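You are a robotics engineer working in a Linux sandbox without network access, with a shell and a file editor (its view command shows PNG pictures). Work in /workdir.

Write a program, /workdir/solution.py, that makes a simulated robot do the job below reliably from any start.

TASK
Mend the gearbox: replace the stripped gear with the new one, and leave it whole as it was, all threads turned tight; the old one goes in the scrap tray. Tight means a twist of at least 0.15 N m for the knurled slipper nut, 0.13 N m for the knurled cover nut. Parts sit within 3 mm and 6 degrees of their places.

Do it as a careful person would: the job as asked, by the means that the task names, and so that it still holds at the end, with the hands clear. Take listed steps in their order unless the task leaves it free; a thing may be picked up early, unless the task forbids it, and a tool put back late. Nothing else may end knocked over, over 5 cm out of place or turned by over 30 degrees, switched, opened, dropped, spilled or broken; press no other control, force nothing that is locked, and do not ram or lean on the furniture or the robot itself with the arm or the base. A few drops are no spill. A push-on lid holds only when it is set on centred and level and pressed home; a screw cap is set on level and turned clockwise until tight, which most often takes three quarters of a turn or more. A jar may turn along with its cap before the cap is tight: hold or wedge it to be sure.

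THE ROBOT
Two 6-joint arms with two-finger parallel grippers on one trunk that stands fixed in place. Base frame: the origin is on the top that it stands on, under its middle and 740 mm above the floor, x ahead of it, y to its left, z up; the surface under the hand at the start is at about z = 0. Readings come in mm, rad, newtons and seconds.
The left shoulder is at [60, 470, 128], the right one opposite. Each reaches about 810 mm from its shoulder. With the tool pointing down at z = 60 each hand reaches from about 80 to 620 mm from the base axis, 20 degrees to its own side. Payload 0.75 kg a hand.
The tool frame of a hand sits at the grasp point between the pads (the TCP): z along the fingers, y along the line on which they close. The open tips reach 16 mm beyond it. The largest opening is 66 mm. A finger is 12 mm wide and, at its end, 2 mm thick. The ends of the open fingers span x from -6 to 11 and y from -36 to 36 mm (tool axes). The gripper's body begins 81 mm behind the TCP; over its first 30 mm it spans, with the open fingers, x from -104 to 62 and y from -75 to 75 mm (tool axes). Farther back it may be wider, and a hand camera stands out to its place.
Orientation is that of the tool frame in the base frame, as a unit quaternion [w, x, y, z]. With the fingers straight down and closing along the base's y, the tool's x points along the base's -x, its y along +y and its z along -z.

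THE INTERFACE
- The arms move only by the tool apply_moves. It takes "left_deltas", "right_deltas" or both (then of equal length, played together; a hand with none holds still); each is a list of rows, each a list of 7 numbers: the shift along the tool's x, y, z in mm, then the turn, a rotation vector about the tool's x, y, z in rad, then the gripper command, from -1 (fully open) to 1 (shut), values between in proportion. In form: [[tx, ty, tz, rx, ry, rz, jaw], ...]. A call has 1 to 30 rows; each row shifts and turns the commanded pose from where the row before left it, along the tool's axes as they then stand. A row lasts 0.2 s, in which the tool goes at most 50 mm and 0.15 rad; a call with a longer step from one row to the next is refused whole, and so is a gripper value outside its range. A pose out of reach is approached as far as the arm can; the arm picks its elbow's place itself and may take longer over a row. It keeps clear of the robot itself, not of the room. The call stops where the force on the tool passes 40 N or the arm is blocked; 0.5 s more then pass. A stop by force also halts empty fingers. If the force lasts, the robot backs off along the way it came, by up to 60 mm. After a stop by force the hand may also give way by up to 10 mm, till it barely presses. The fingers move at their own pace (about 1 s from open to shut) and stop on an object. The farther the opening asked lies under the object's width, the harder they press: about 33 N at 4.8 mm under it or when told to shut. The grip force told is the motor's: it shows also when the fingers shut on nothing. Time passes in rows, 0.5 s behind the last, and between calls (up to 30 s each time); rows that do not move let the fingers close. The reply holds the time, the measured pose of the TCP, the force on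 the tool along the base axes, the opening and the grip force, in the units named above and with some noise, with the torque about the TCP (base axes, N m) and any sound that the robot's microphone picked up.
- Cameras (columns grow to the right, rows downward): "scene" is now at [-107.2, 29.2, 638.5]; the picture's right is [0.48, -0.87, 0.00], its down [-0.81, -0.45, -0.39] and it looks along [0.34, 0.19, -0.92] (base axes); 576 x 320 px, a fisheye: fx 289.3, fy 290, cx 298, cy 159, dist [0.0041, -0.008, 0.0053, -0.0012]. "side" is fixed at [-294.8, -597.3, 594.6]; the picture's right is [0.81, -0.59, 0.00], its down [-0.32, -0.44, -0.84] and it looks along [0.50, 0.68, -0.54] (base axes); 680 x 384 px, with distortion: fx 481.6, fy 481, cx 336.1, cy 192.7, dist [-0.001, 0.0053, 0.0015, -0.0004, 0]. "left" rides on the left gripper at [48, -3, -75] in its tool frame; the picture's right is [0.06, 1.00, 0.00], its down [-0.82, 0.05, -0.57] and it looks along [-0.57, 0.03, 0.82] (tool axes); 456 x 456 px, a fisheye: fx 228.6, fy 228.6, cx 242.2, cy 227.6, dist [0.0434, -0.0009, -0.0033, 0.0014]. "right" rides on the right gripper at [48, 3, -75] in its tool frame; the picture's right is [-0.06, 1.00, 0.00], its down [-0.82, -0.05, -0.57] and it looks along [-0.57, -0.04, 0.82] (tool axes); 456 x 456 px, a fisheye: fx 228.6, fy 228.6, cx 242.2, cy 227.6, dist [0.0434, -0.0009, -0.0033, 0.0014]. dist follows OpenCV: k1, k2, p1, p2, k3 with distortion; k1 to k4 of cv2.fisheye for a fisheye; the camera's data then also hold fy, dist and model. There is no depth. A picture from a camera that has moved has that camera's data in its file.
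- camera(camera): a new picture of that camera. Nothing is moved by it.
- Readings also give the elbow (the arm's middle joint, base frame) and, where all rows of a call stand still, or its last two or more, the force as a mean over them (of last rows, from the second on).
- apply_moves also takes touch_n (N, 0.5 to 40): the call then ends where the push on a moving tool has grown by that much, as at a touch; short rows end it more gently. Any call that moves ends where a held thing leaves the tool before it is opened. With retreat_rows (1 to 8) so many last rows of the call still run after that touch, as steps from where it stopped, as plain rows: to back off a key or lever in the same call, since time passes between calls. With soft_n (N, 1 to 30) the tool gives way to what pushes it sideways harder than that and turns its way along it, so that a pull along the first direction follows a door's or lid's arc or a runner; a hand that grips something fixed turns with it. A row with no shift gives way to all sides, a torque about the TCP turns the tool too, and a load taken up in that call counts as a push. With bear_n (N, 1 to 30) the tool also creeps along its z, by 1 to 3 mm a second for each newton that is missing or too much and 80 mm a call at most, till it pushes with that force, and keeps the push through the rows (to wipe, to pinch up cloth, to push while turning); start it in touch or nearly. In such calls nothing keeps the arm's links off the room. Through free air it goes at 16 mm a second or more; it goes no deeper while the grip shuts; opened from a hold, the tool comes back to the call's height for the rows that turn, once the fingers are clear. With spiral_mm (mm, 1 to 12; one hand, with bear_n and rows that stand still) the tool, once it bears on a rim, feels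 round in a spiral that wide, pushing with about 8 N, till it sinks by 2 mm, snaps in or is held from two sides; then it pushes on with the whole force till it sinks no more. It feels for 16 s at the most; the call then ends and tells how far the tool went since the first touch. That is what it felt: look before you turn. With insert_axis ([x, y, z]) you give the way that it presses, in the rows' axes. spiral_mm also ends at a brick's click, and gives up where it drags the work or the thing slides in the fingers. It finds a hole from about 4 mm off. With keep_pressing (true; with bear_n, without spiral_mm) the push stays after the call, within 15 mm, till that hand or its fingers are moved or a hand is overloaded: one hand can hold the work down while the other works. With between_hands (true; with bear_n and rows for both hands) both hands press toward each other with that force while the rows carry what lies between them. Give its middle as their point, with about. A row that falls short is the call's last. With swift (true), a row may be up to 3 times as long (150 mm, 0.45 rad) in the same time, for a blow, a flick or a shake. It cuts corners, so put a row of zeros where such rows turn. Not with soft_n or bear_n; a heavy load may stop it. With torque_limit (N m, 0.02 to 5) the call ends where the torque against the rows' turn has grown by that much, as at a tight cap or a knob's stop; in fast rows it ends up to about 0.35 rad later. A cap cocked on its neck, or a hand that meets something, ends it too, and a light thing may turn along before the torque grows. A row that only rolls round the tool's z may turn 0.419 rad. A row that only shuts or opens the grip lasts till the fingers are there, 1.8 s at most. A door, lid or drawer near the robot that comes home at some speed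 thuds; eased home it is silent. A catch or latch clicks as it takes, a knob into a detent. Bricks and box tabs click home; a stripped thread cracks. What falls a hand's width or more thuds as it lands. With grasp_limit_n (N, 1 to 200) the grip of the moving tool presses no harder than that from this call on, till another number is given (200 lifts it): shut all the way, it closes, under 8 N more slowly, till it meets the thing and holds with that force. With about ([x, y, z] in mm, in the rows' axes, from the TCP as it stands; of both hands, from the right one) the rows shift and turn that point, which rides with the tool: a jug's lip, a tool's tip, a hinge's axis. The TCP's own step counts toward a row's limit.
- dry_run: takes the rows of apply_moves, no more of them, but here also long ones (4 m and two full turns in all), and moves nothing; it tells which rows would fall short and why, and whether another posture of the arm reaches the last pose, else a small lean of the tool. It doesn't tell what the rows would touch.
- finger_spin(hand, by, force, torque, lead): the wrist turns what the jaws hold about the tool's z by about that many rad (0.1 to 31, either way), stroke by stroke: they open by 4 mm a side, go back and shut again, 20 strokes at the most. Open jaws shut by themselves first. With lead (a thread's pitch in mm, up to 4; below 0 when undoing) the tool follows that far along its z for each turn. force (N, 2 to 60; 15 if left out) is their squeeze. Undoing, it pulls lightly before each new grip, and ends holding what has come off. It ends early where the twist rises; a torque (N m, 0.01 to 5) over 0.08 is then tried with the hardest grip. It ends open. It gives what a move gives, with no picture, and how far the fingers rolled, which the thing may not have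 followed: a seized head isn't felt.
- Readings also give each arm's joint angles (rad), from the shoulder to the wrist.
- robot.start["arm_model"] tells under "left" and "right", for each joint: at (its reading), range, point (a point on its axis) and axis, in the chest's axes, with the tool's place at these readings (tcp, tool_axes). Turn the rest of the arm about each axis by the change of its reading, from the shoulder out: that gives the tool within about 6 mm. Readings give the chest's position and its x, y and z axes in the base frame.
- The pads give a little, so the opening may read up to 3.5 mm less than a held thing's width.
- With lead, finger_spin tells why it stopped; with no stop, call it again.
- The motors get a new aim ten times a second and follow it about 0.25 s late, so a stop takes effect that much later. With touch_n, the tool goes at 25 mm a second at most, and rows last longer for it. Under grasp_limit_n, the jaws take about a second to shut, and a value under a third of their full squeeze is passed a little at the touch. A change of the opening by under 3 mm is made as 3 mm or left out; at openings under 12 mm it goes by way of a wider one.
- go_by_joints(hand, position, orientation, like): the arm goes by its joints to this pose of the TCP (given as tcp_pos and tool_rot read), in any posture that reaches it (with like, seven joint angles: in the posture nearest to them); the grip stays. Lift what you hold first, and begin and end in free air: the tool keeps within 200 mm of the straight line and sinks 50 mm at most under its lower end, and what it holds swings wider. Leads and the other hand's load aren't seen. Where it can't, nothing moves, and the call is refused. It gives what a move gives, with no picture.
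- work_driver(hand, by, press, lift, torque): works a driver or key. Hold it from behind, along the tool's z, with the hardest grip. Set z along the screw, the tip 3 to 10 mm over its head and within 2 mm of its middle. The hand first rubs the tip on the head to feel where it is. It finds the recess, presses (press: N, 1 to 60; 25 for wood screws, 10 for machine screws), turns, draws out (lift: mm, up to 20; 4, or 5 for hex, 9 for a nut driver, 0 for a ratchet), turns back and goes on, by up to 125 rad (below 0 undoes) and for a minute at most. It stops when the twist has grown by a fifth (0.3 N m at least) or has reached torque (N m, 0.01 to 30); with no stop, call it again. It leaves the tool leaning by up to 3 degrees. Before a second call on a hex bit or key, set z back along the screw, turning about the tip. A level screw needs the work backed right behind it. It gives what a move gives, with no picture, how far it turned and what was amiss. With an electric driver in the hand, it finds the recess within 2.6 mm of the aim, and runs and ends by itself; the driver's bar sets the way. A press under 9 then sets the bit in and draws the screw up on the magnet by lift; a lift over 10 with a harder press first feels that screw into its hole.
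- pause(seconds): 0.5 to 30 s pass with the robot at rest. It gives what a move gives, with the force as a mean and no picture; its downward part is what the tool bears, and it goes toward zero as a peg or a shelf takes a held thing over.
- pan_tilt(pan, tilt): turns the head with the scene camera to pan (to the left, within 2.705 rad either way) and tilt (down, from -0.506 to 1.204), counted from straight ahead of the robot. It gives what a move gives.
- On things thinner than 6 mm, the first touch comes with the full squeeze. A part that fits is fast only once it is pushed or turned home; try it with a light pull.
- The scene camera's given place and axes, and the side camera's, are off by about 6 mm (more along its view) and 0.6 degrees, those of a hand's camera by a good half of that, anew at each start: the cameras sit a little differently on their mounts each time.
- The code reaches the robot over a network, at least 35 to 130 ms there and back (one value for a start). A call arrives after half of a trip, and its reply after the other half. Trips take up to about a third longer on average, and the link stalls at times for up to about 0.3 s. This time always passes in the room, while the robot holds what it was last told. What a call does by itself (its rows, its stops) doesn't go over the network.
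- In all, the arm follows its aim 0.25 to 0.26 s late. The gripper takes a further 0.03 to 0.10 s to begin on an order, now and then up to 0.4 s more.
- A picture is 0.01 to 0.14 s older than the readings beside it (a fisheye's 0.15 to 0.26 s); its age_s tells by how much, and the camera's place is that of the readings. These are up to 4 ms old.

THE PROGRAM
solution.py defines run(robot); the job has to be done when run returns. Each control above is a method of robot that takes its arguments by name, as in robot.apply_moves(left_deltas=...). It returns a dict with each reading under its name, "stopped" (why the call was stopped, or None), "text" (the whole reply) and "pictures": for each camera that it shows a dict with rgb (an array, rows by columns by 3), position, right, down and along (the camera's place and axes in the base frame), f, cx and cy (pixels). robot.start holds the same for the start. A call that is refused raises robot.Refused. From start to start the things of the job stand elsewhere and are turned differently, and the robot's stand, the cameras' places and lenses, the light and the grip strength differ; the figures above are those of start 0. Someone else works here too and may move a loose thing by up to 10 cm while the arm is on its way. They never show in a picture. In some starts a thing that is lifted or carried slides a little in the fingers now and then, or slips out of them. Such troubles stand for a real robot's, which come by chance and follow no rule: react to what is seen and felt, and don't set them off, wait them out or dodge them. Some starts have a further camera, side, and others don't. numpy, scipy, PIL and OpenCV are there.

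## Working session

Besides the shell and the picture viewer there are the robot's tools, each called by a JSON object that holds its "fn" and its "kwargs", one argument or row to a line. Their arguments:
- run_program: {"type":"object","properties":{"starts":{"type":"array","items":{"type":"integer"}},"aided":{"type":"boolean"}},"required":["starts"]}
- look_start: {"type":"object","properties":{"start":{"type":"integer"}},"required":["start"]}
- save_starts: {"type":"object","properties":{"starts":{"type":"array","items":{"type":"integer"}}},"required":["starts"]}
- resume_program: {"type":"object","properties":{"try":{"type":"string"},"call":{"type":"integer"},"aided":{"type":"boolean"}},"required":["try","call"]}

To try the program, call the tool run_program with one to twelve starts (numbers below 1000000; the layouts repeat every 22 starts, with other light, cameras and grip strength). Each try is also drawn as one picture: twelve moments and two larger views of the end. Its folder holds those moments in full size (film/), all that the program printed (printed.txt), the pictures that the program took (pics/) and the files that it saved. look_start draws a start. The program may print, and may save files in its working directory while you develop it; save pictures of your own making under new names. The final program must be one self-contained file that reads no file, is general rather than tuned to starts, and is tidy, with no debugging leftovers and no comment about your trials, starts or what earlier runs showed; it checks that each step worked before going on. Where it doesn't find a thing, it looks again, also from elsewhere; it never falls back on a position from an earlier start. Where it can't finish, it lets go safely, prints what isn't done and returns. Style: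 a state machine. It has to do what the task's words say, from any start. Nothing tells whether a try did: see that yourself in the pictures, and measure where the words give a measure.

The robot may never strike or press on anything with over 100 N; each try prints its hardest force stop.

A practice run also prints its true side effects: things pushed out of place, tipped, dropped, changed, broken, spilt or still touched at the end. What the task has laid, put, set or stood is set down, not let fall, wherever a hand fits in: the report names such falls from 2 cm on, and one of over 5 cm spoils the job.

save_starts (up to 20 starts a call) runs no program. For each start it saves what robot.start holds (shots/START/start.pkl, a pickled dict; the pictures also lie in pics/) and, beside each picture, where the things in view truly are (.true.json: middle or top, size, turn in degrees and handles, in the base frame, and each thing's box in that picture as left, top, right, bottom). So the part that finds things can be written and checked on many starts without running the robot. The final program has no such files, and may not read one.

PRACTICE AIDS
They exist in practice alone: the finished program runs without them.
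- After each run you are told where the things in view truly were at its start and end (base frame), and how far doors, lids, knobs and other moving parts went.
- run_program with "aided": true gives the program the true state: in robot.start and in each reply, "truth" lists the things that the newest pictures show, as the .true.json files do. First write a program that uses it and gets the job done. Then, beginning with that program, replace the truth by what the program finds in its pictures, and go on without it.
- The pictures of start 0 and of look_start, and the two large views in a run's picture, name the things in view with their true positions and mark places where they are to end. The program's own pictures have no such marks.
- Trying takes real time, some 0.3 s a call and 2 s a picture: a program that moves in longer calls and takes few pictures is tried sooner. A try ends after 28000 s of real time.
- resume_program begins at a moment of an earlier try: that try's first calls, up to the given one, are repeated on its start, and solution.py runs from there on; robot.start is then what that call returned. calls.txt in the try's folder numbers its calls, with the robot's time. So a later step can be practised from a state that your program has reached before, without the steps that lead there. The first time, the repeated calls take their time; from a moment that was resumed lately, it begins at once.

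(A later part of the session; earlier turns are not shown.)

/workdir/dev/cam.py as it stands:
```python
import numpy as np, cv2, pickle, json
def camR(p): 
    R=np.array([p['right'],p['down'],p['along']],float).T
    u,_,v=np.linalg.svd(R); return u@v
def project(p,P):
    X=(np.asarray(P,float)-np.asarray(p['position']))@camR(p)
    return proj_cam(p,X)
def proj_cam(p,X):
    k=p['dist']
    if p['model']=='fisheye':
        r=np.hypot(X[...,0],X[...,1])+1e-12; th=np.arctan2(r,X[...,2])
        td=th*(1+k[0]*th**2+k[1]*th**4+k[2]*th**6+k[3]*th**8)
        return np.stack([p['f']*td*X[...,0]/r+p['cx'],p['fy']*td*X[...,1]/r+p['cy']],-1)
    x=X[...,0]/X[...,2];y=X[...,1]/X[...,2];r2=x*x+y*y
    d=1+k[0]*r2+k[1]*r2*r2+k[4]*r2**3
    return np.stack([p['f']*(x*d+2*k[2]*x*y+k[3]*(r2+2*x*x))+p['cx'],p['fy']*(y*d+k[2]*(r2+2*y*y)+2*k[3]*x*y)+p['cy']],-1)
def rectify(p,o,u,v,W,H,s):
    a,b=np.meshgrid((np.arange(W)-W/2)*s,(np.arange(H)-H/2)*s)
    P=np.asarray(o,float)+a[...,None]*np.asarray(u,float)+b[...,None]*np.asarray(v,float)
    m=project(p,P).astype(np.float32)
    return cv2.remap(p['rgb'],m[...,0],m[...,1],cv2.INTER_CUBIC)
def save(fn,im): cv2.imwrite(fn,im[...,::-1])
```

View /tmp/s.png

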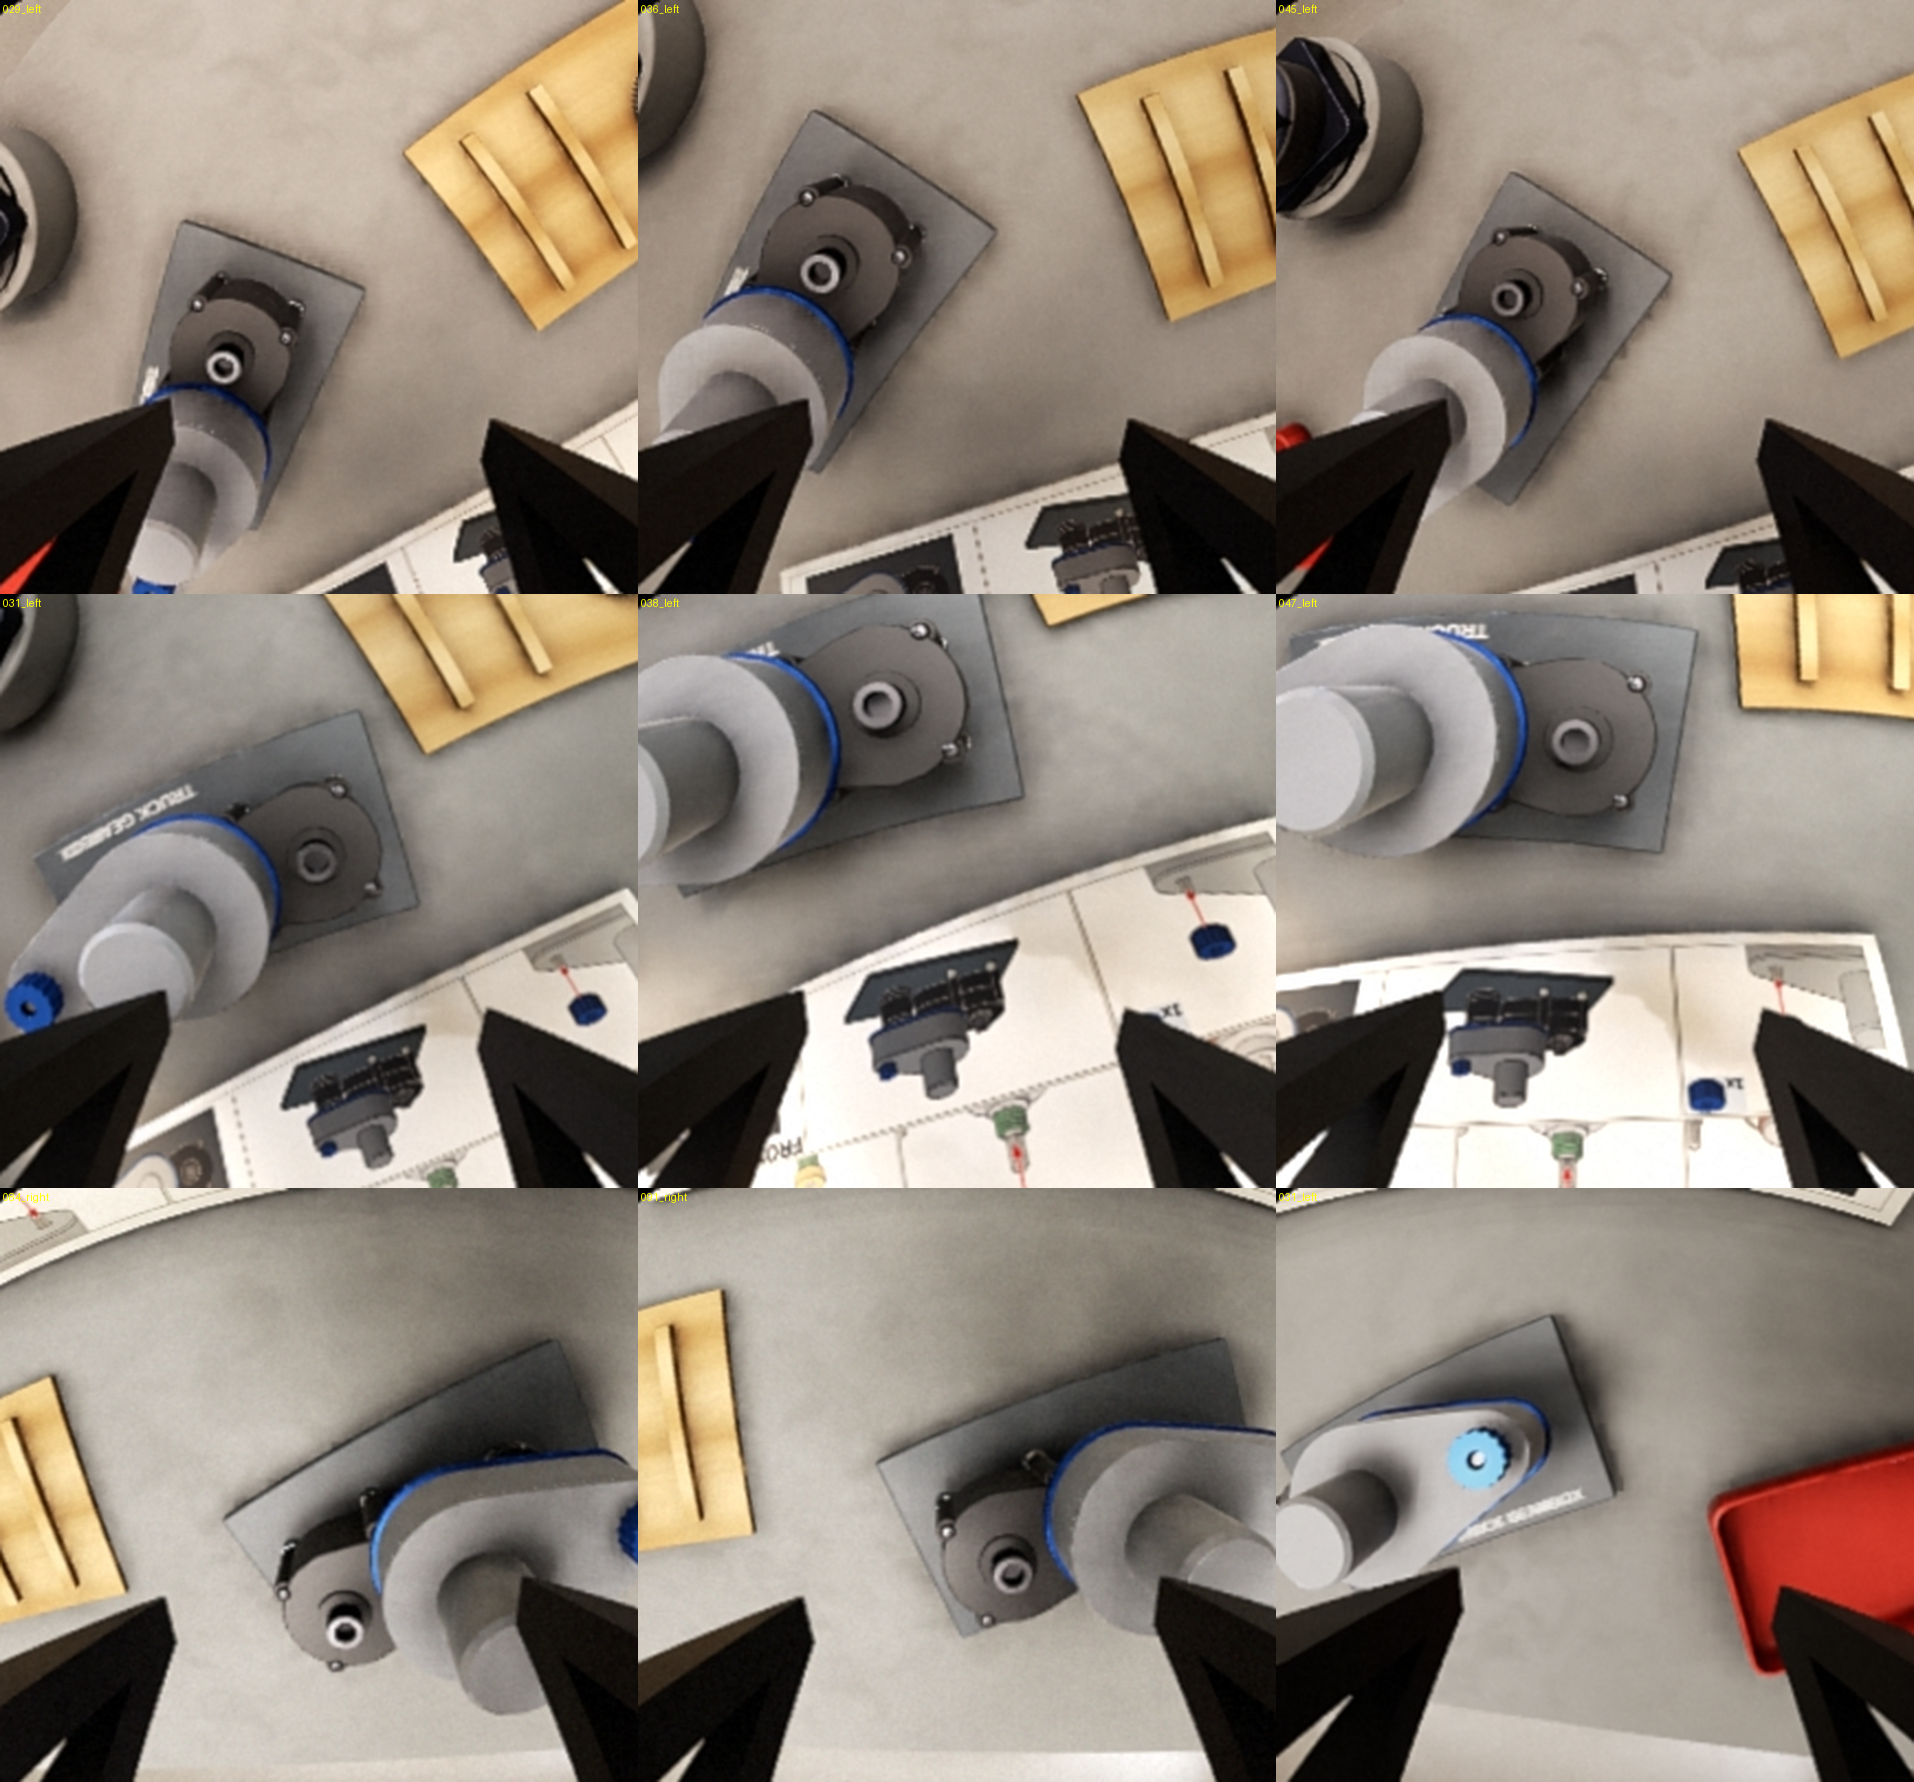

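```bash
cd /workdir; cat > dev/fit0.py <<'E'
import sys; sys.path.insert(0,'/workdir/dev')
from cam import *; from kin import *
from scipy.ndimage import map_coordinates, gaussian_filter1d, gaussian_filter
from scipy.optimize import least_squares
def rz(a): c,s=np.cos(a),np.sin(a); return np.array([[c,-s,0],[s,c,0],[0,0,1.]])
def chans(rgb):
    f=rgb.astype(np.float32); r,g,b=f[...,0],f[...,1],f[...,2]; y=(r+g+b)/3
    d=y+25
    return dict(dark=-np.log(y+12),light=np.log(y+12),blue=(b-r)/d,wood=(r-b)/d*1.3,red=(r-g)/d,green=(g-(r+b)/2)/d*1.5)
def circle(cx,cy,r,n=36):
    a=(np.arange(n)+.5)*2*np.pi/n; N=np.c_[np.cos(a),np.sin(a)]; return N*r+[cx,cy],N
def rect(cx,cy,w,h,r=0,nx=16,ny=10):
    P=[];N=[]
    for s in (1,-1):
        t=(np.arange(nx)+.5)/nx-.5; P.append(np.c_[t*(w-2*r),np.full(nx,s*h/2)]); N.append(np.tile([0,s],(nx,1)))
        t=(np.arange(ny)+.5)/ny-.5; P.append(np.c_[np.full(ny,s*w/2),t*(h-2*r)]); N.append(np.tile([s,0],(ny,1)))
    return np.vstack(P)+[cx,cy],np.vstack(N).astype(float)
def egg(x0,r0,x1,r1):
    b=np.arccos((r0-r1)/(x1-x0)); a0=np.linspace(b,2*np.pi-b,26); a1=np.linspace(-b,b,10)
    N0=np.c_[np.cos(a0),np.sin(a0)];N1=np.c_[np.cos(a1),np.sin(a1)]
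    P0=N0*r0+[x0,0];P1=N1*r1+[x1,0]; t=np.linspace(0,1,11)[1:-1,None]
    return np.vstack([P0,P1,P0[0]+(P1[-1]-P0[0])*t,P0[-1]+(P1[0]-P0[-1])*t]),np.vstack([N0,N1,np.tile(N0[0],(9,1)),np.tile(N0[-1],(9,1))])
D0=dict(pt=8.,bx0=2.5,br0=36.,bx1=59.,br1=17.5,bz0=62.,bz1=66.,cx0=2.5,cr0=33.5,cx1=59.,cr1=15.,cz=99.,kr=14.,kx=2.5,kz=138.,nr=9.7,nx=59.,nz=112.,sx=-42.,sy=0.,sr=6.,sz=80.,sri=3.5,
        bt=6.,r1=33.,r2=66.,rw=5.,rl=100.,tw=150.,th=110.,tz=28.,tw0=146.,th0=106.,gr=27.3,gz=14.,hx=-42.,hr=31.,hz=56.,pw=174.,ph=100.,bw=180.,bh=120.)
def model(D):
    # name,obj,(P,N),z0,z1,channel,mode(sil/top/far/none),occludes
    return [('plate','G',rect(0,0,D['pw'],D['ph']),0,D['pt'],'dark','sil',0),
     ('blue','G',egg(D['bx0'],D['br0'],D['bx1'],D['br1']),D['bz0'],D['bz1'],'blue','sil',1),
     ('cover','G',egg(D['cx0'],D['cr0'],D['cx1'],D['cr1']),66,D['cz'],'light','top',1),
     ('knob','G',circle(D['kx'],0,D['kr']),99,D['kz'],'light','top',1),
     ('nut','G',circle(D['nx'],0,D['nr'],24),99,D['nz'],'blue','sil',1),
     ('stub','G',circle(D['sx'],D['sy'],D['sr'],16),56,D['sz'],'light','top',1),
     ('stubi','G',circle(D['sx'],D['sy'],D['sri'],12),56,D['sz'],'dark','top',0),
     ('house','G',circle(D['hx'],0,D['hr']+2),8,D['hz'],'dark','none',1),
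     ('house2','G',egg(0,24,45,22),8,60,'dark','none',1),
     ('board','B',rect(0,0,D['bw'],D['bh']),0,D['bt'],'wood','sil',0),
     ('gear','N',circle(0,0,D['gr']),6,D['gz'],'blue','far',1),
     ('tray','T',rect(0,0,D['tw'],D['th'],14),27,D['tz'],'red','far',1),
     ('tray0','T',rect(0,0,D['tw0'],D['th0'],14),0,1,'red','near',0)]
def world(m,O):
    out=[]
    for name,o,(P,N),z0,z1,ch,mode,occ in m:
        x,y,a=O[o]; R=rz(a)[:2,:2]; out.append((name,P@R.T+[x,y],N@R.T,z0,z1,ch,mode,occ))
    return out
def hidden(C,X,P,N,z0,z1,margin=1.5):
    A=np.vstack([np.c_[N,np.zeros(len(N))],[[0,0,1],[0,0,-1]]]); b=np.r_[(P*N).sum(1)+margin,z1+margin*.3,-z0]
    return hid(C,X,A,b)
def hid(C,X,A,b):
    num=b-A@C; den=(X-C)@A.T
    with np.errstate(all='ignore'): t=num/den
    lo=np.where(den<0,t,0).max(1); hi=np.where(den>0,t,1).min(1)
    return np.maximum(lo,0)<np.minimum(hi,.985)
def fingermask(p):
    g=p['rgb'].astype(np.float32).mean(2); m=(gaussian_filter(g,1)<45).astype(np.uint8)
    fm=np.zeros_like(m)
    cv2.fillPoly(fm,[np.array([[0,215],[90,205],[165,170],[180,195],[130,390],[340,390],[295,200],[305,170],[370,205],[456,215],[456,456],[0,456]])],1)
    yy,xx=np.mgrid[:456,:456]; fm[np.hypot(xx-p['cx'],yy-p['cy'])>262]=1
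    return fm
def samples(p,C,R,W,fm):
    S=[]
    for i,(name,P,N,z0,z1,ch,mode,occ) in enumerate(W):
        if mode=='none': continue
        near=((C[:2]-P)*N).sum(1)>0
        top={'sil':~near,'top':near|True,'far':~near,'near':near&False}[mode]
        ok={'far':~near,'near':near}.get(mode,near|True).copy()
        X=np.c_[P,np.where(top,z1,z0)]
        for j,w in enumerate(W):
            if j!=i and w[7] and not (name,w[0]) in (('blue','cover'),('stubi','stub'),('cover','blue'),('tray0','tray'),('nut','cover'),('blue','house2'),('blue','house'),('stub','house')): ok&=~hidden(C,X,*w[1:5])
            elif (name,w[0])==('blue','cover'): ok&=~hidden(C,X,*w[1:5],margin=.5)
        u=proj_cam(p,(X-C)@R); t=proj_cam(p,(X+np.c_[-N[:,1],N[:,0],0*N[:,0]]*.3-C)@R)-u
        o=proj_cam(p,(X+np.c_[N,0*N[:,0]]*.3-C)@R)-u
        t/=np.linalg.norm(t,axis=1)[:,None]; n=np.c_[t[:,1],-t[:,0]]; n*=np.sign((n*o).sum(1))[:,None]
        ok&=(u>6).all(1)&(u<449).all(1); ui=np.clip(np.round(u).astype(int),0,455); ok&=fm[ui[:,1],ui[:,0]]==0
        k=np.where(ok)[0]
        if len(k): S.append(dict(i=i,k=k,top=top[k],X=X[k],u=u[k],n=n[k],ch=ch,name=name))
    return S
def profile(img,u,n,rad,step=.5):
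    s=np.arange(-rad-2,rad+2.01,step); t=np.c_[-n[:,1],n[:,0]]
    q=u[:,None,None]+n[:,None,None]*s[None,:,None,None]+t[:,None,None]*np.array([-1.2,0,1.2])[None,None,:,None]
    v=map_coordinates(img,[q[...,1],q[...,0]],order=1,mode='nearest').mean(2)
    g=-gaussian_filter1d(v,1.6,axis=1,order=1,mode='nearest')/step
    return s,g
def measure(ch,S,rad):
    for d in S:
        s,g=profile(ch[d['ch']],d['u'],d['n'],rad)
        w=np.where(abs(s)<=rad,np.exp(-.5*(s/(rad*.9))**2),0)
        pk=(g>=np.roll(g,1,1))&(g>=np.roll(g,-1,1))
        j=np.clip(np.argmax(np.minimum(g,.25)*w*pk,1),1,len(s)-2); a=np.arange(len(j))
        den=g[a,j-1]-2*g[a,j]+g[a,j+1]; off=np.clip(.5*(g[a,j-1]-g[a,j+1])/np.minimum(den,-1e-9),-1,1)
        d['m']=d['u']+d['n']*(s[j]+off*.5)[:,None]; d['w']=np.clip((g[a,j]-.012)/.04,0,1)*pk[a,j]*(abs(s[j])<=rad)
def coarse(p,ch,C,R,W,fm):
    S=samples(p,C,R,W,fm); G={}
    for c in {d['ch'] for d in S}:
        G[c]=[gaussian_filter(ch[c],2,order=o)*(1-fm) for o in ((0,1),(1,0))]
    g=np.radians(np.arange(-7,7.1,.7)); best=(-1,None)
    V=np.array([(a,b,c) for a in g for b in g for c in np.radians([-3,-1.5,0,1.5,3])]); Rs=Ro.from_rotvec(V).as_matrix()
    sc=np.zeros(len(V))
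    for d in S:
        u=proj_cam(p,np.einsum('nk,mkj->mnj',(d['X']-C)@R,Rs)); ui=np.clip(np.round(u).astype(int),0,455)
        r=-(G[d['ch']][0][ui[...,1],ui[...,0]]*d['n'][:,0]+G[d['ch']][1][ui[...,1],ui[...,0]]*d['n'][:,1])
        sc+=np.clip(r,0,.06).sum(1)
    return R@Rs[np.argmax(sc)]
def refine(p,ch,C,R,W,fm,rads=(7,5,3,2,2)):
    C0=C.copy()
    for rad in rads:
        S=samples(p,C,R,W,fm); measure(ch,S,rad)
        X,m,n,w=[np.concatenate([d[k] for d in S]) for k in ('X','m','n','w')]
        f=lambda x:np.r_[((proj_cam(p,(X-C-x[:3])@(R@rot(x[3:]/200)))-m)*n).sum(1)*w,(C+x[:3]-C0)/30]
        o=least_squares(f,np.zeros(6),loss='cauchy',f_scale=rad*.25); C=C+o.x[:3]; R=R@rot(o.x[3:]/200)
    return C,R,S,(np.abs(o.fun[:-3])<.7)&(w>.3)
def draw(p,C,R,W,fm,sc=2):
    im=cv2.resize(p['rgb'],None,fx=sc,fy=sc,interpolation=cv2.INTER_CUBIC)
    for d in samples(p,C,R,W,fm):
        for u in d['u']: cv2.circle(im,tuple(((u+.5)*sc*16-8).astype(int)),18,(0,255,0),-1,cv2.LINE_AA,4)
    return im
def load(run):
    L=pickle.load(open(run+'/log.pkl','rb')); st=L[0][2]; T={t['name']:t for t in st['truth'] if 'centre' in t}
    O={k:np.r_[T[n]['centre'][:2],np.radians(T[n]['yaw'])] for k,n in dict(G='gearbox case',B='ribbed board',T='scrap tray',N='new gear').items()}
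    V=[]
    for n,k,r in L:
        if 'left_tcp_pos' in r: last=r
        if n=='camera' and k['camera'] in('left','right'): V.append(dict(h=k['camera'],p=r['pictures'][k['camera']],r=last))
    return st,O,V
if __name__=='__main__':
    for s in (0,18,13):
        st,O,V=load(f'runs/004_start{s}'); W=world(model(D0),O); ims=[]
        for v in V:
            p=v['p']; ch=chans(p['rgb']); fm=fingermask(p); C=np.array(p['position']); R0=camR(p)
            R=coarse(p,ch,C,R0,W,fm); C1,R,S,inl=refine(p,ch,C,R,W,fm)
            v.update(C=C1,R=R); print(s,v['h'],np.round(v['r'][v['h']+'_tcp_pos']),np.round(C1-C,1),np.round(np.degrees(rv(R@R0.T)),1),inl.sum(),len(inl))
            ims.append(draw(p,C1,R,W,fm)[:520])
        pickle.dump((st,O,V),open(f'/tmp/v{s}.pkl','wb'))
        save(f'/tmp/f{s}.png',np.vstack([np.hstack([ims[i],ims[j]]) for i,j in [(1,10),(14,24),(33,38)]]))
E
time python3 dev/fit0.py | awk 'NR<=44 || NR%3==0'
```

```text
0 left [119. 251.  91.] [4.9 3.  0.3] [-0.2 -0.9 -1.4] 82 138
0 left [136. 211. 135.] [ 0.9  0.9 -0.5] [ 0.7 -1.  -1.3] 97 128
0 left [118. 227. 117.] [0.5 1.  0.1] [ 0.6 -1.5 -1.4] 77 91
0 left [119. 188. 169.] [0.7 1.6 0. ] [ 0.6 -1.4 -1.1] 127 163
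0 left [155. 231. 145.] [ 1.6  2.5 -0.8] [ 0.7 -0.9 -1.1] 107 136
0 left [111. 216. 170.] [ 1.4  0.7 -1.1] [ 0.8 -1.6 -0.9] 93 93
0 left [136. 205.  91.] [-0.4 -0.3 -0.2] [ 1.1 -1.7 -1.4] 78 92
0 left [124. 226. 116.] [ 1.2 -0.7 -1.3] [ 0.9 -1.6 -1.3] 83 98
0 left [157. 220. 153.] [-2.2  3.2 -0.4] [ 0.4 -1.9 -0.9] 105 141
0 left [198.  82. 185.] [ 5.1 -0.9 -0.8] [ 1.3 -0.4 -1. ] 105 192
0 left [197.  67. 183.] [ 5.1 -0.6 -2.2] [ 1.1 -0.3 -0.9] 110 196
0 left [233.  83. 187.] [-3.3 -1.7 -1.7] [ 1.4 -1.8 -0.5] 120 193
0 left [224.  66. 164.] [-0.2 -0.3 -2. ] [ 1.1 -1.4 -0.5] 93 216
0 left [250.  74. 167.] [-0.7  0.3 -0.9] [ 1.2 -1.8 -0.7] 83 183
0 left [198.  78. 172.] [-0.7 -0.3 -2.5] [ 1.2 -1.6 -0.7] 146 257
0 left [210.  55. 169.] [-3.9 -1.   0. ] [ 1.  -2.3 -0.2] 86 190
0 left [238.  58. 174.] [-1.7 -0.4 -2.1] [ 1.4 -1.7 -0.5] 107 226
0 left [234.  81. 170.] [-1.3  0.1 -1.4] [ 1.2 -1.6 -0.4] 93 210
0 left [217.  47. 171.] [-2.9 -0.5 -2.5] [ 1.3 -1.7 -0.5] 124 214
0 left [209.  50. 172.] [-1.2 -0.3 -2.3] [ 1.3 -1.7 -0.4] 116 236
0 left [245.  80. 176.] [-3.1 -0.2 -0.6] [ 1.2 -2.1 -0.2] 91 183
0 left [214.  44. 170.] [-2.8 -0.2 -2.5] [ 1.2 -1.7 -0.5] 109 210
0 right [ 138. -231.  165.] [-4.6  2.6 11.1] [ 1.   4.3 -0.1] 53 65
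0 right [ 131. -209.  150.] [-1.4  0.2 11.6] [ 1.8  4.8 -0.3] 75 85
0 right [ 151. -218.  180.] [-2.1 -0.7  9. ] [ 1.6  5.  -0. ] 49 62
0 right [ 130. -223.  193.] [-3.   1.6 13. ] [1.5 3.9 0.2] 131 216
0 right [ 128. -224.  192.] [-2.5  1.4 12.2] [1.5 4.7 0. ] 78 102
0 right [ 152. -234.  128.] [-6.1  1.  11.3] [ 2.2  2.7 -0.7] 80 107
0 right [ 170. -252.  131.] [-8.2  1.7  9.9] [ 2.3  2.4 -0.5] 51 57
0 right [ 137. -207.  150.] [-3.7  0.3  7.8] [ 1.   4.7 -0.6] 114 169
0 right [ 133. -226.  194.] [ 0.2  5.3 13.2] [ 1.9  3.7 -0.1] 126 158
0 right [219. -49. 236.] [ 0.8 -3.7  5.6] [2.7 4.2 1.2] 183 258
0 right [176. -41. 221.] [ 2.1 -2.4  8.7] [1.9 4.5 1.7] 188 250
0 right [206. -38. 237.] [ 1.3 -3.8  7.4] [3.  3.7 0.9] 174 255
0 right [210. -30. 238.] [ 2.7 -2.6 10. ] [2.6 3.9 1.1] 209 312
0 right [209. -57. 222.] [ 0.4 -2.7  6.3] [2.5 4.1 1. ] 183 261
0 right [214. -46. 223.] [ 0.2 -3.   5.6] [2.2 4.2 1.1] 121 157
0 right [185. -54. 218.] [ 1.9 -0.8  9.8] [2.1 4.1 0.7] 152 275
0 right [185. -47. 226.] [ 1.1 -2.5  5.6] [2.  4.5 1.1] 124 207
0 right [216. -63. 237.] [ 2.9 -0.8  9.2] [2.4 4.  1.1] 168 262
0 right [181. -48. 218.] [ 0.4 -2.7  6.7] [2.3 3.8 0.9] 167 276
0 right [218. -50. 232.] [ 1.9 -1.7  9.9] [2.5 3.6 1. ] 172 273
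0 right [185. -33. 212.] [ 3.9 -0.4  9.6] [2.1 4.2 0.6] 176 295
0 right [205. -63. 218.] [ 2.2 -0.6  9.4] [2.4 3.9 0.8] 165 257
18 left [184. 292.  91.] [8.6 7.7 2.4] [ 1.   2.2 -3.2] 72 83
18 left [166. 242. 160.] [1.5 8.4 0.5] [ 1.   1.  -3.6] 88 125
18 left [186. 253.  81.] [2.7 7.8 0.6] [ 1.7  0.3 -3.3] 68 83
18 left [151. 106. 193.] [5.4 9.  0.9] [ 1.7  0.2 -3.5] 100 178
18 left [176.  98. 176.] [10.6 -3.9 -1.7] [ 2.9  1.1 -2.8] 73 174
18 left [156. 102. 181.] [0.3 9.3 0. ] [ 1.4 -0.3 -3.5] 140 244
18 left [161.  93. 183.] [-0.8  8.8 -0.2] [ 0.7 -0.6 -3.6] 128 221
18 left [161.  92. 184.] [ 2.1 10.1  1.1] [ 0.5  0.  -3.8] 137 229
18 right [ 181. -211.  157.] [ 9.2 12.1  3.4] [-0.9  4.3 -4.8] 63 96
18 right [ 176. -227.  107.] [-1.2  4.3  1.6] [ 0.6  1.1 -4.5] 34 62
18 right [ 161. -203.  174.] [6.7 4.6 2.1] [-0.5  2.5 -4.6] 82 85
18 right [204. -17. 196.] [-0.5  1.3  0. ] [ 0.6  1.7 -4. ] 151 224
18 right [210. -28. 182.] [-1.2  1.4 -2.5] [ 0.7  1.9 -4. ] 107 157
18 right [214. -42. 199.] [ 2.2 -0.3 -2.6] [ 0.9  1.  -4.5] 134 205
18 right [179. -19. 173.] [ 1.4  2.2 -0.6] [ 0.2  0.9 -4.3] 127 211
13 left [455. 162. 137.] [-0.4 -4.7  4.8] [ 1.7 -0.7 -2.6] 75 115
13 left [464. 186. 136.] [-2.9 -1.1  4.4] [ 0.6 -1.3 -2.1] 76 105
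13 left [421. 193. 124.] [-1.2 -1.4  4.5] [ 1.1 -0.9 -2.3] 62 91
13 left [412.  44. 197.] [ 3.5 -0.   2.7] [ 0.9  0.6 -1.9] 152 236
13 left [433.  40. 167.] [2.9 1.  3. ] [ 1.   0.5 -2. ] 129 202
13 left [404.  16. 182.] [3.7 0.9 2.9] [ 0.9  0.6 -1.8] 133 200
13 left [376.   9. 160.] [3.4 0.4 2.8] [ 1.   0.6 -1.8] 100 156
13 right [ 422. -327.  164.] [ 4.7 -1.1 -6.1] [0.3 1.3 0.2] 86 98
13 right [ 400. -288.  168.] [ 6.3 -2.1 -5.6] [0.5 1.7 0.6] 99 134
13 right [ 433. -326.  113.] [ 7.2 -1.2 -5.7] [0.4 2.1 0.1] 73 83
13 right [ 447. -109.  193.] [ 6.4 -7.1 -6.2] [0.1 2.  0.9] 162 277
13 right [430. -92. 192.] [ 5.9 -7.2 -7.1] [0.2 1.9 1.4] 154 252
13 right [ 406. -118.  169.] [ 7.2 -5.3 -5.9] [0.1 2.1 0.8] 125 210
13 right [ 401. -112.  171.] [ 7.4 -4.6 -6.1] [0.  2.  0.7] 137 225
13 right [ 422. -128.  179.] [ 6.  -5.1 -6.4] [0.2 2.  0.9] 135 242
real	0m16.036s
user	0m15.680s
sys	0m0.549s
```

View /tmp/f0.png

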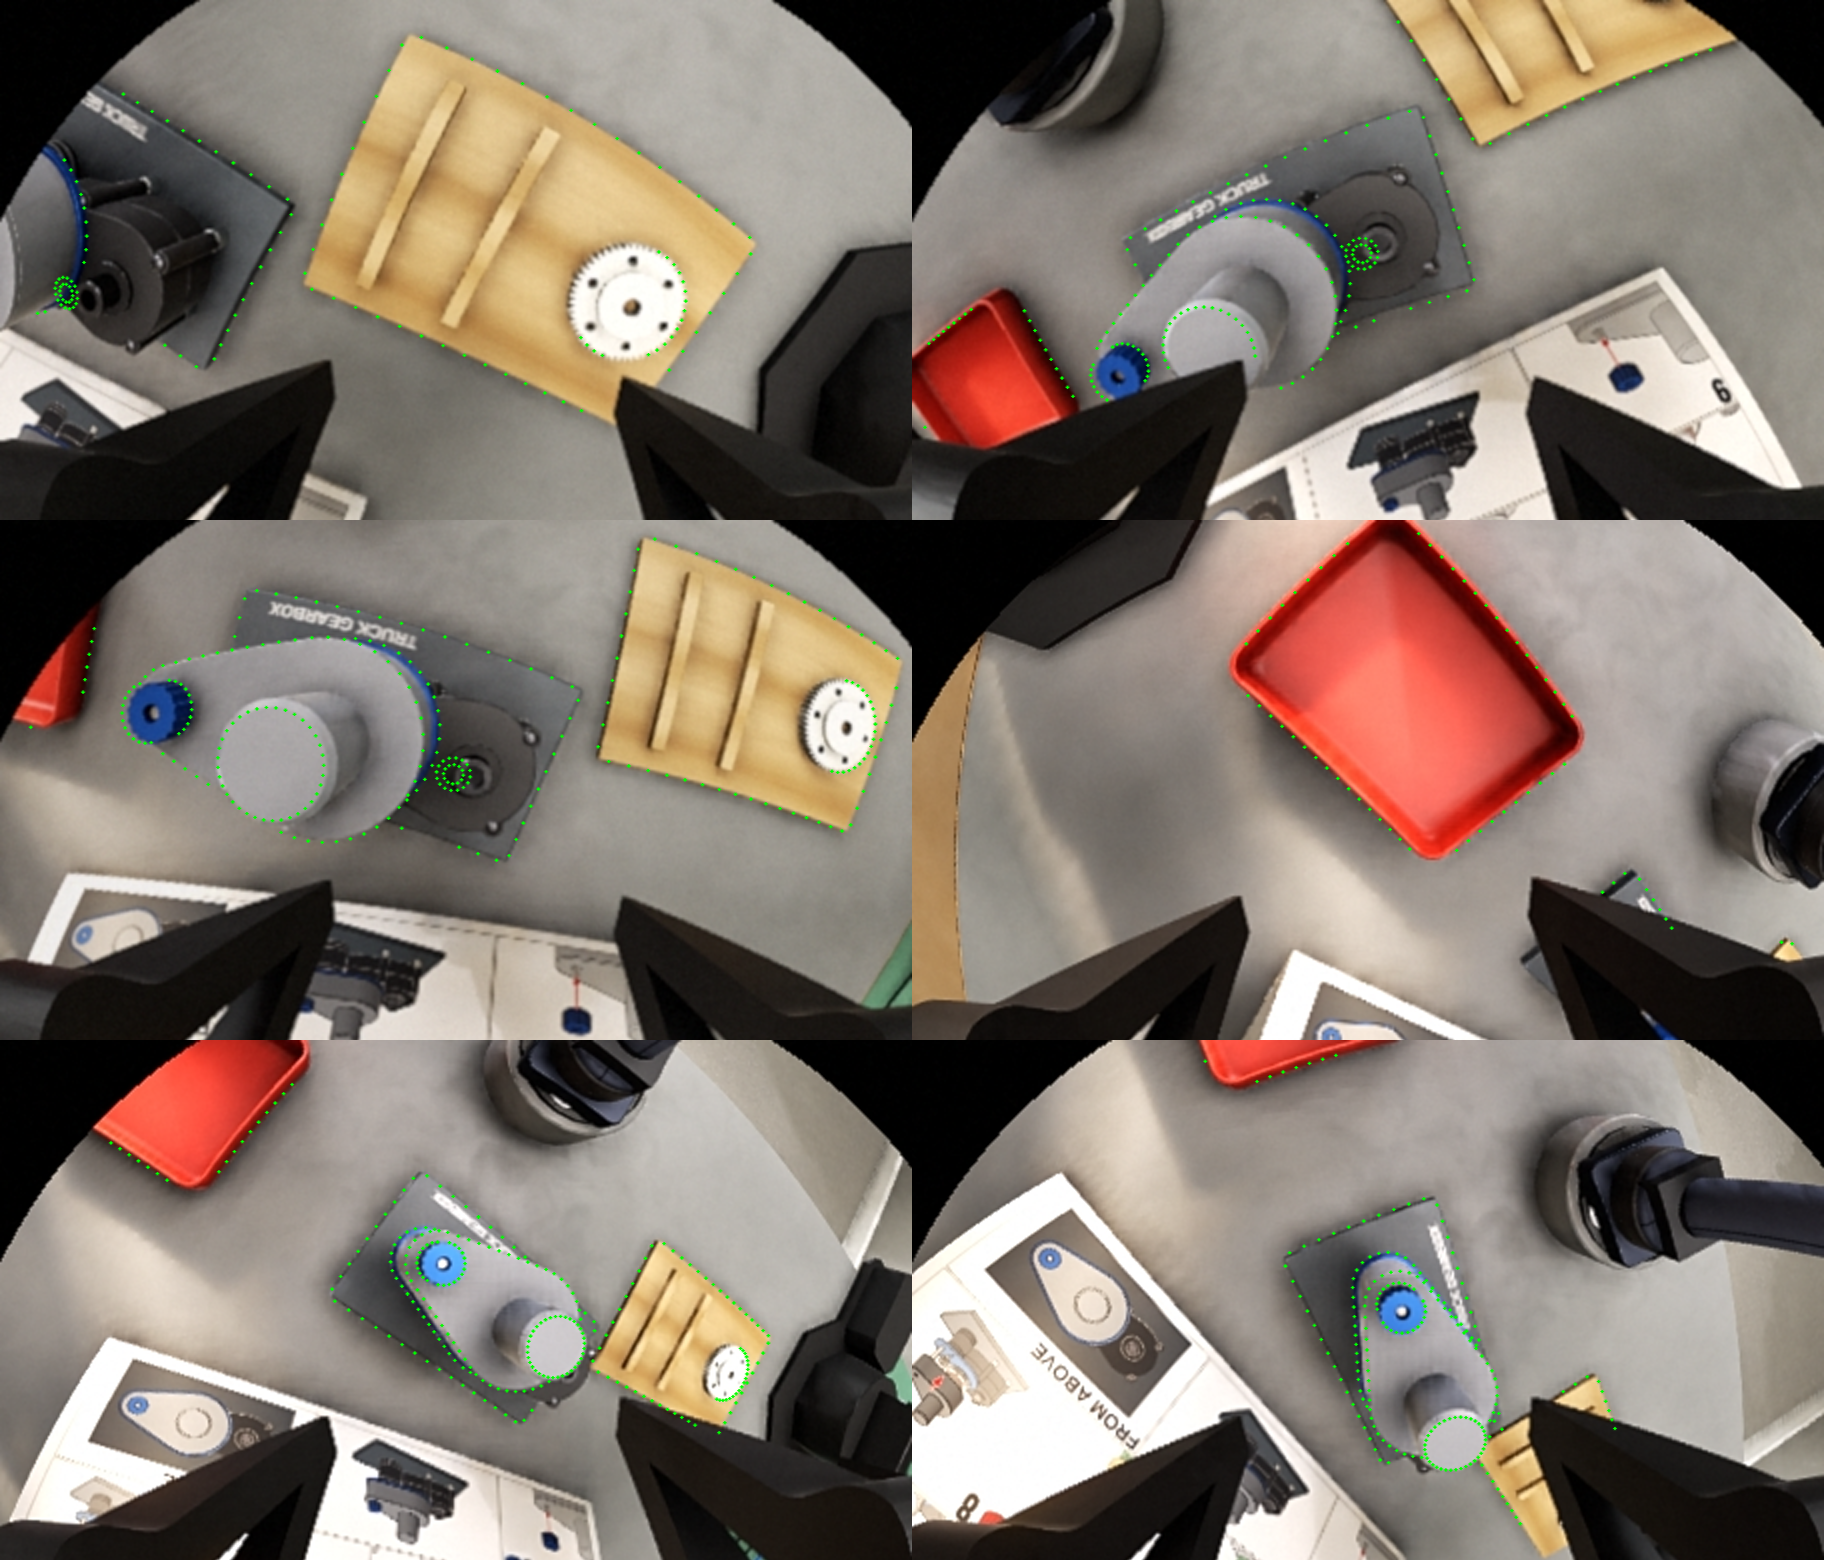

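```bash
cd /workdir; cat > dev/ba0.py <<'E'
from fit0 import *
from scipy.sparse import lil_matrix
import scipy.sparse as sp, scipy.sparse.linalg as sl
D=dict(D0); D.update(sx=-48.,sz=72.)
free=[k for k in D if k not in ('r1','r2','rw','rl','hx','hr','hz','bw','bh','tz','bz1')]
runs=[pickle.load(open(f'/tmp/v{s}.pkl','rb')) for s in (0,18,13)]
O0=[{k:v.copy() for k,v in r[1].items()} for r in runs]
for it,rad in enumerate((5,4,3,3,2,2,2)):
    views=[]
    for ri,(st,O,V) in enumerate(runs):
        W=world(model(D),O)
        for v in V:
            p=v['p']
            if 'ch' not in v: v['ch']=chans(p['rgb']); v['fm']=fingermask(p)
            if it in (2,4):
                C=np.array(p['position']); 
                a=refine(p,v['ch'],v['C'],v['R'],W,v['fm'],(4,3,2)); b=refine(p,v['ch'],C,coarse(p,v['ch'],C,camR(p),W,v['fm']),W,v['fm'])
                v['C'],v['R']=max((a,b),key=lambda z:z[3].sum())[:2]
            v['S']=samples(p,v['C'],v['R'],W,v['fm']); measure(v['ch'],v['S'],rad); views.append((ri,v))
    def res(v,W,C,R):
        out=[]
        for d in v['S']:
            w=W[d['i']]; X=np.c_[w[1][d['k']],np.where(d['top'],w[4],w[3])]
            out.append(((proj_cam(v['p'],(X-C)@R)-d['m'])*d['n']).sum(1))
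        return np.concatenate(out)
    for gn in range(3):
        nD=len(free); n=nD+12*3+6*len(views); H=np.zeros((n,n)); g=np.zeros(n)
        Ws=[world(model(D),r[1]) for r in runs]
        WD=[[world(model({**D,k:D[k]+.01}),r[1]) for k in free] for r in runs]
        WO=[[world(model(D),{**r[1],o:r[1][o]+np.eye(3)[j]*(.01 if j<2 else .0001)}) for o in 'GBTN' for j in range(3)] for r in runs]
        tot=[]
        for vi,(ri,v) in enumerate(views):
            r0=res(v,Ws[ri],v['C'],v['R']); w=np.concatenate([d['w'] for d in v['S']])**2/(1+(r0/(rad*.22))**2)/.4**2
            J=[res(v,W,v['C'],v['R']) for W in WD[ri]+WO[ri]]+[res(v,Ws[ri],v['C']+e*.01,v['R']) for e in np.eye(3)]+[res(v,Ws[ri],v['C'],v['R']@rot(e*.0001)) for e in np.eye(3)]
            J=(np.array(J)-r0).T/.01; ix=np.r_[:nD,nD+12*ri:nD+12*ri+12,nD+36+6*vi:nD+42+6*vi]
            H[np.ix_(ix,ix)]+=J.T@(J*w[:,None]); g[ix]+=J.T@(w*r0); tot.append(r0); v['H']=(J.T@(J*w[:,None]))[-6:,-6:]; v['res']=r0
        pr=np.r_[[1/3.**2]*nD,[1/.3**2,1/.3**2,1/.5**2]*12,[1/900.]*(6*len(views))]
        H+=np.diag(pr); g[nD:nD+36]+=pr[nD:nD+36]*np.concatenate([(runs[i][1][o]-O0[i][o])*[1,1,100] for i in range(3) for o in 'GBTN'])
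        x=-np.linalg.solve(H,g)
        for k,dx in zip(free,x): D[k]+=dx
        for i in range(3):
            for j,o in enumerate('GBTN'): runs[i][1][o]+=x[nD+12*i+3*j:nD+12*i+3*j+3]*[1,1,.01]
        for vi,(ri,v) in enumerate(views): y=x[nD+36+6*vi:nD+42+6*vi]; v['C']=v['C']+y[:3]; v['R']=v['R']@rot(y[3:]*.01)
    print(it,np.median(np.abs(np.concatenate(tot))),{k:round(float(D[k]),2) for k in free})
import collections
by=collections.defaultdict(list)
for ri,v in views:
    k=0
    for d in v['S']: by[d['name']].append(np.c_[v['res'][k:k+len(d['k'])],d['w']]); k+=len(d['k'])
for k,a in by.items(): a=np.vstack(a); print(k,len(a),a[:,1].mean().round(2),np.median(a[a[:,1]>.3,0]).round(2),np.median(abs(a[a[:,1]>.3,0])).round(2))
for i in range(3): print({o:np.round((runs[i][1][o]-O0[i][o])*[1,1,57.3],2).tolist() for o in 'GBTN'})
for ri,v in views: v.pop('ch')
pickle.dump((D,runs),open('/tmp/ba0.pkl','wb'))
E
cd dev; time python3 ba0.py
```

```text
0 0.27754868885857314 {'pt': 7.45, 'bx0': 2.31, 'br0': 35.74, 'bx1': 57.56, 'br1': 18.04, 'bz0': 59.48, 'cx0': 1.89, 'cr0': 33.45, 'cx1': 57.59, 'cr1': 15.69, 'cz': 95.57, 'kr': 14.75, 'kx': 1.5, 'kz': 134.85, 'nr': 9.34, 'nx': 57.73, 'nz': 109.01, 'sx': -49.51, 'sy': 0.12, 'sr': 6.73, 'sz': 72.5, 'sri': 3.88, 'bt': 2.1, 'tw': 145.4, 'th': 107.36, 'tw0': 143.5, 'th0': 103.63, 'gr': 27.75, 'gz': 9.49, 'pw': 174.79, 'ph': 101.02}
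1 0.25459524642305553 {'pt': 7.61, 'bx0': 2.3, 'br0': 35.75, 'bx1': 57.53, 'br1': 18.1, 'bz0': 59.55, 'cx0': 1.87, 'cr0': 33.43, 'cx1': 57.62, 'cr1': 15.67, 'cz': 95.55, 'kr': 14.78, 'kx': 1.47, 'kz': 134.82, 'nr': 9.38, 'nx': 57.77, 'nz': 108.93, 'sx': -49.71, 'sy': 0.11, 'sr': 6.96, 'sz': 73.16, 'sri': 3.9, 'bt': 2.06, 'tw': 144.92, 'th': 107.15, 'tw0': 142.6, 'th0': 103.0, 'gr': 27.75, 'gz': 9.47, 'pw': 174.82, 'ph': 101.01}
2 0.23050350562150101 {'pt': 7.65, 'bx0': 2.32, 'br0': 35.75, 'bx1': 57.55, 'br1': 18.12, 'bz0': 59.71, 'cx0': 1.93, 'cr0': 33.41, 'cx1': 57.61, 'cr1': 15.66, 'cz': 95.67, 'kr': 14.66, 'kx': 1.63, 'kz': 134.98, 'nr': 9.35, 'nx': 57.83, 'nz': 109.04, 'sx': -49.66, 'sy': 0.07, 'sr': 6.97, 'sz': 73.32, 'sri': 3.89, 'bt': 2.26, 'tw': 144.41, 'th': 106.95, 'tw0': 142.29, 'th0': 103.06, 'gr': 27.75, 'gz': 9.71, 'pw': 174.91, 'ph': 101.05}
3 0.2298501334124457 {'pt': 7.67, 'bx0': 2.32, 'br0': 35.74, 'bx1': 57.56, 'br1': 18.11, 'bz0': 59.76, 'cx0': 1.93, 'cr0': 33.4, 'cx1': 57.61, 'cr1': 15.66, 'cz': 95.7, 'kr': 14.64, 'kx': 1.64, 'kz': 135.0, 'nr': 9.35, 'nx': 57.82, 'nz': 109.08, 'sx': -49.66, 'sy': 0.06, 'sr': 6.96, 'sz': 73.36, 'sri': 3.89, 'bt': 2.28, 'tw': 144.39, 'th': 107.0, 'tw0': 142.24, 'th0': 102.57, 'gr': 27.75, 'gz': 9.72, 'pw': 174.91, 'ph': 101.05}
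4 0.21902574855281373 {'pt': 7.71, 'bx0': 2.33, 'br0': 35.79, 'bx1': 57.7, 'br1': 18.14, 'bz0': 59.86, 'cx0': 1.98, 'cr0': 33.44, 'cx1': 57.75, 'cr1': 15.66, 'cz': 95.79, 'kr': 14.61, 'kx': 1.72, 'kz': 135.08, 'nr': 9.35, 'nx': 57.96, 'nz': 109.15, 'sx': -49.7, 'sy': 0.04, 'sr': 6.97, 'sz': 73.46, 'sri': 3.9, 'bt': 2.54, 'tw': 144.47, 'th': 107.11, 'tw0': 142.42, 'th0': 103.01, 'gr': 27.76, 'gz': 9.95, 'pw': 175.14, 'ph': 101.19}
5 0.21706609862392753 {'pt': 7.74, 'bx0': 2.34, 'br0': 35.79, 'bx1': 57.73, 'br1': 18.14, 'bz0': 59.88, 'cx0': 1.99, 'cr0': 33.44, 'cx1': 57.77, 'cr1': 15.66, 'cz': 95.8, 'kr': 14.6, 'kx': 1.74, 'kz': 135.08, 'nr': 9.35, 'nx': 57.97, 'nz': 109.16, 'sx': -49.69, 'sy': 0.04, 'sr': 6.97, 'sz': 73.48, 'sri': 3.9, 'bt': 2.57, 'tw': 144.49, 'th': 107.15, 'tw0': 142.44, 'th0': 102.87, 'gr': 27.76, 'gz': 9.98, 'pw': 175.13, 'ph': 101.19}
6 0.21662808895731317 {'pt': 7.73, 'bx0': 2.35, 'br0': 35.79, 'bx1': 57.72, 'br1': 18.15, 'bz0': 59.86, 'cx0': 2.0, 'cr0': 33.44, 'cx1': 57.78, 'cr1': 15.66, 'cz': 95.79, 'kr': 14.6, 'kx': 1.76, 'kz': 135.07, 'nr': 9.35, 'nx': 57.99, 'nz': 109.14, 'sx': -49.68, 'sy': 0.04, 'sr': 6.97, 'sz': 73.47, 'sri': 3.9, 'bt': 2.59, 'tw': 144.41, 'th': 107.08, 'tw0': 142.42, 'th0': 103.28, 'gr': 27.76, 'gz': 10.01, 'pw': 175.15, 'ph': 101.2}
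plate 3715 0.91 -0.0 0.24
blue 2080 0.92 -0.02 0.22
cover 3309 0.81 0.01 0.17
stub 1038 0.97 -0.02 0.19
stubi 776 0.97 0.04 0.3
board 3530 1.0 -0.08 0.18
gear 1209 1.0 0.01 0.15
tray0 1156 0.99 0.0 0.16
knob 2118 0.71 -0.02 0.19
nut 1708 0.99 0.0 0.26
tray 2177 0.99 0.01 0.2
{'G': [-1.35, 0.14, 0.1], 'B': [0.38, -0.95, -0.0], 'T': [0.64, 1.83, 0.14], 'N': [0.33, -1.02, -0.0]}
{'G': [0.2, 0.83, 0.25], 'B': [-0.06, -1.06, -0.39], 'T': [-0.09, 1.51, 0.68], 'N': [-0.05, -1.28, 0.0]}
{'G': [-0.06, -0.55, -0.15], 'B': [0.07, 1.06, 0.3], 'T': [-0.08, -1.99, -0.11], 'N': [0.08, 1.48, -0.0]}
real	1m12.734s
user	1m37.500s
sys	0m1.539s
```

```bash
cd /workdir; python3 - <<'E'
import json,glob,numpy as np
A=[]
for s in range(22):
    T={}
    for f in glob.glob(f'shots/{s}/pics/*.true.json'):
        for t in json.load(open(f))['things']:
            if 'centre' in t: T[t['name']]=t
    def rel(a,b):
        y=np.radians(T[a]['yaw']); d=np.array(T[b]['centre'][:2])-T[a]['centre'][:2]; return [d[0]*np.cos(y)+d[1]*np.sin(y),-d[0]*np.sin(y)+d[1]*np.cos(y)]
    A.append(rel('gearbox case','knurled cover nut')+rel('gearbox case','clutch cover')+rel('ribbed board','new gear'))
print(np.mean(A,0),np.std(A,0))
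E
cd dev; sed -i "s/^D0=dict(pt=8.,/D0=dict(p0=0.,b0=0.,t0=0.,pt=8.,/; s/D\['ph'\]),0,D\['pt'\]/D['ph']),D['p0'],D['pt']/; s/D\['bh'\]),0,D\['bt'\]/D['bh']),D['b0'],D['bt']/; s/14),0,1,'red'/14),D['t0'],1,'red'/" fit0.py
sed -i "s/'bw','bh','tz','bz1')/'cz','nz','kz','bt','nx')/; s/D.update(sx=-48.,sz=72.)/D.update(sx=-49.5,sz=76.5,sr=7,pt=10,nx=59.,gz=13.2)/" ba0.py; time python3 ba0.py | tail -15
```

```text
[ 5.91104008e+01 -7.79938049e-02  2.19515143e+01 -1.96727323e-02
 -4.80473715e+01 -1.24692968e-01] [0.30996155 0.42016611 0.40407803 0.38622819 0.21026497 0.34293984]
6 0.19504390314541487 {'p0': 5.43, 'b0': 2.3, 't0': 3.86, 'pt': 10.17, 'bx0': 3.06, 'br0': 35.73, 'bx1': 58.45, 'br1': 18.14, 'bz0': 62.77, 'bz1': 74.5, 'cx0': 3.01, 'cr0': 33.39, 'cx1': 58.99, 'cr1': 15.54, 'kr': 14.58, 'kx': 3.18, 'nr': 9.09, 'sx': -48.88, 'sy': 0.03, 'sr': 6.98, 'sz': 76.8, 'sri': 3.91, 'tw': 148.61, 'th': 109.44, 'tz': 24.53, 'tw0': 147.08, 'th0': 106.81, 'gr': 27.98, 'gz': 13.95, 'pw': 175.66, 'ph': 101.55, 'bw': 181.51, 'bh': 121.31}
plate 3741 0.9 -0.01 0.18
blue 2089 0.89 -0.02 0.21
cover 3319 0.8 0.01 0.19
stub 1034 0.97 -0.02 0.18
stubi 775 0.98 0.04 0.31
board 3529 1.0 -0.0 0.12
gear 1206 1.0 0.01 0.14
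tray0 1134 0.99 -0.0 0.15
knob 2119 0.71 -0.01 0.21
nut 1700 0.99 0.04 0.42
tray 2216 0.99 0.0 0.16
{'G': [-1.15, -0.27, 0.0], 'B': [0.38, -0.16, 0.02], 'T': [0.56, 0.59, 0.13], 'N': [0.2, -0.17, -0.0]}
{'G': [-0.36, 0.31, 0.22], 'B': [0.13, -0.27, -0.44], 'T': [0.17, 0.15, 0.46], 'N': [0.06, -0.19, 0.0]}
{'G': [0.03, 0.05, -0.16], 'B': [0.11, 0.03, 0.21], 'T': [-0.04, -0.29, -0.01], 'N': [-0.11, 0.21, -0.0]}
real	1m17.530s
user	1m46.086s
sys	0m1.671s
```

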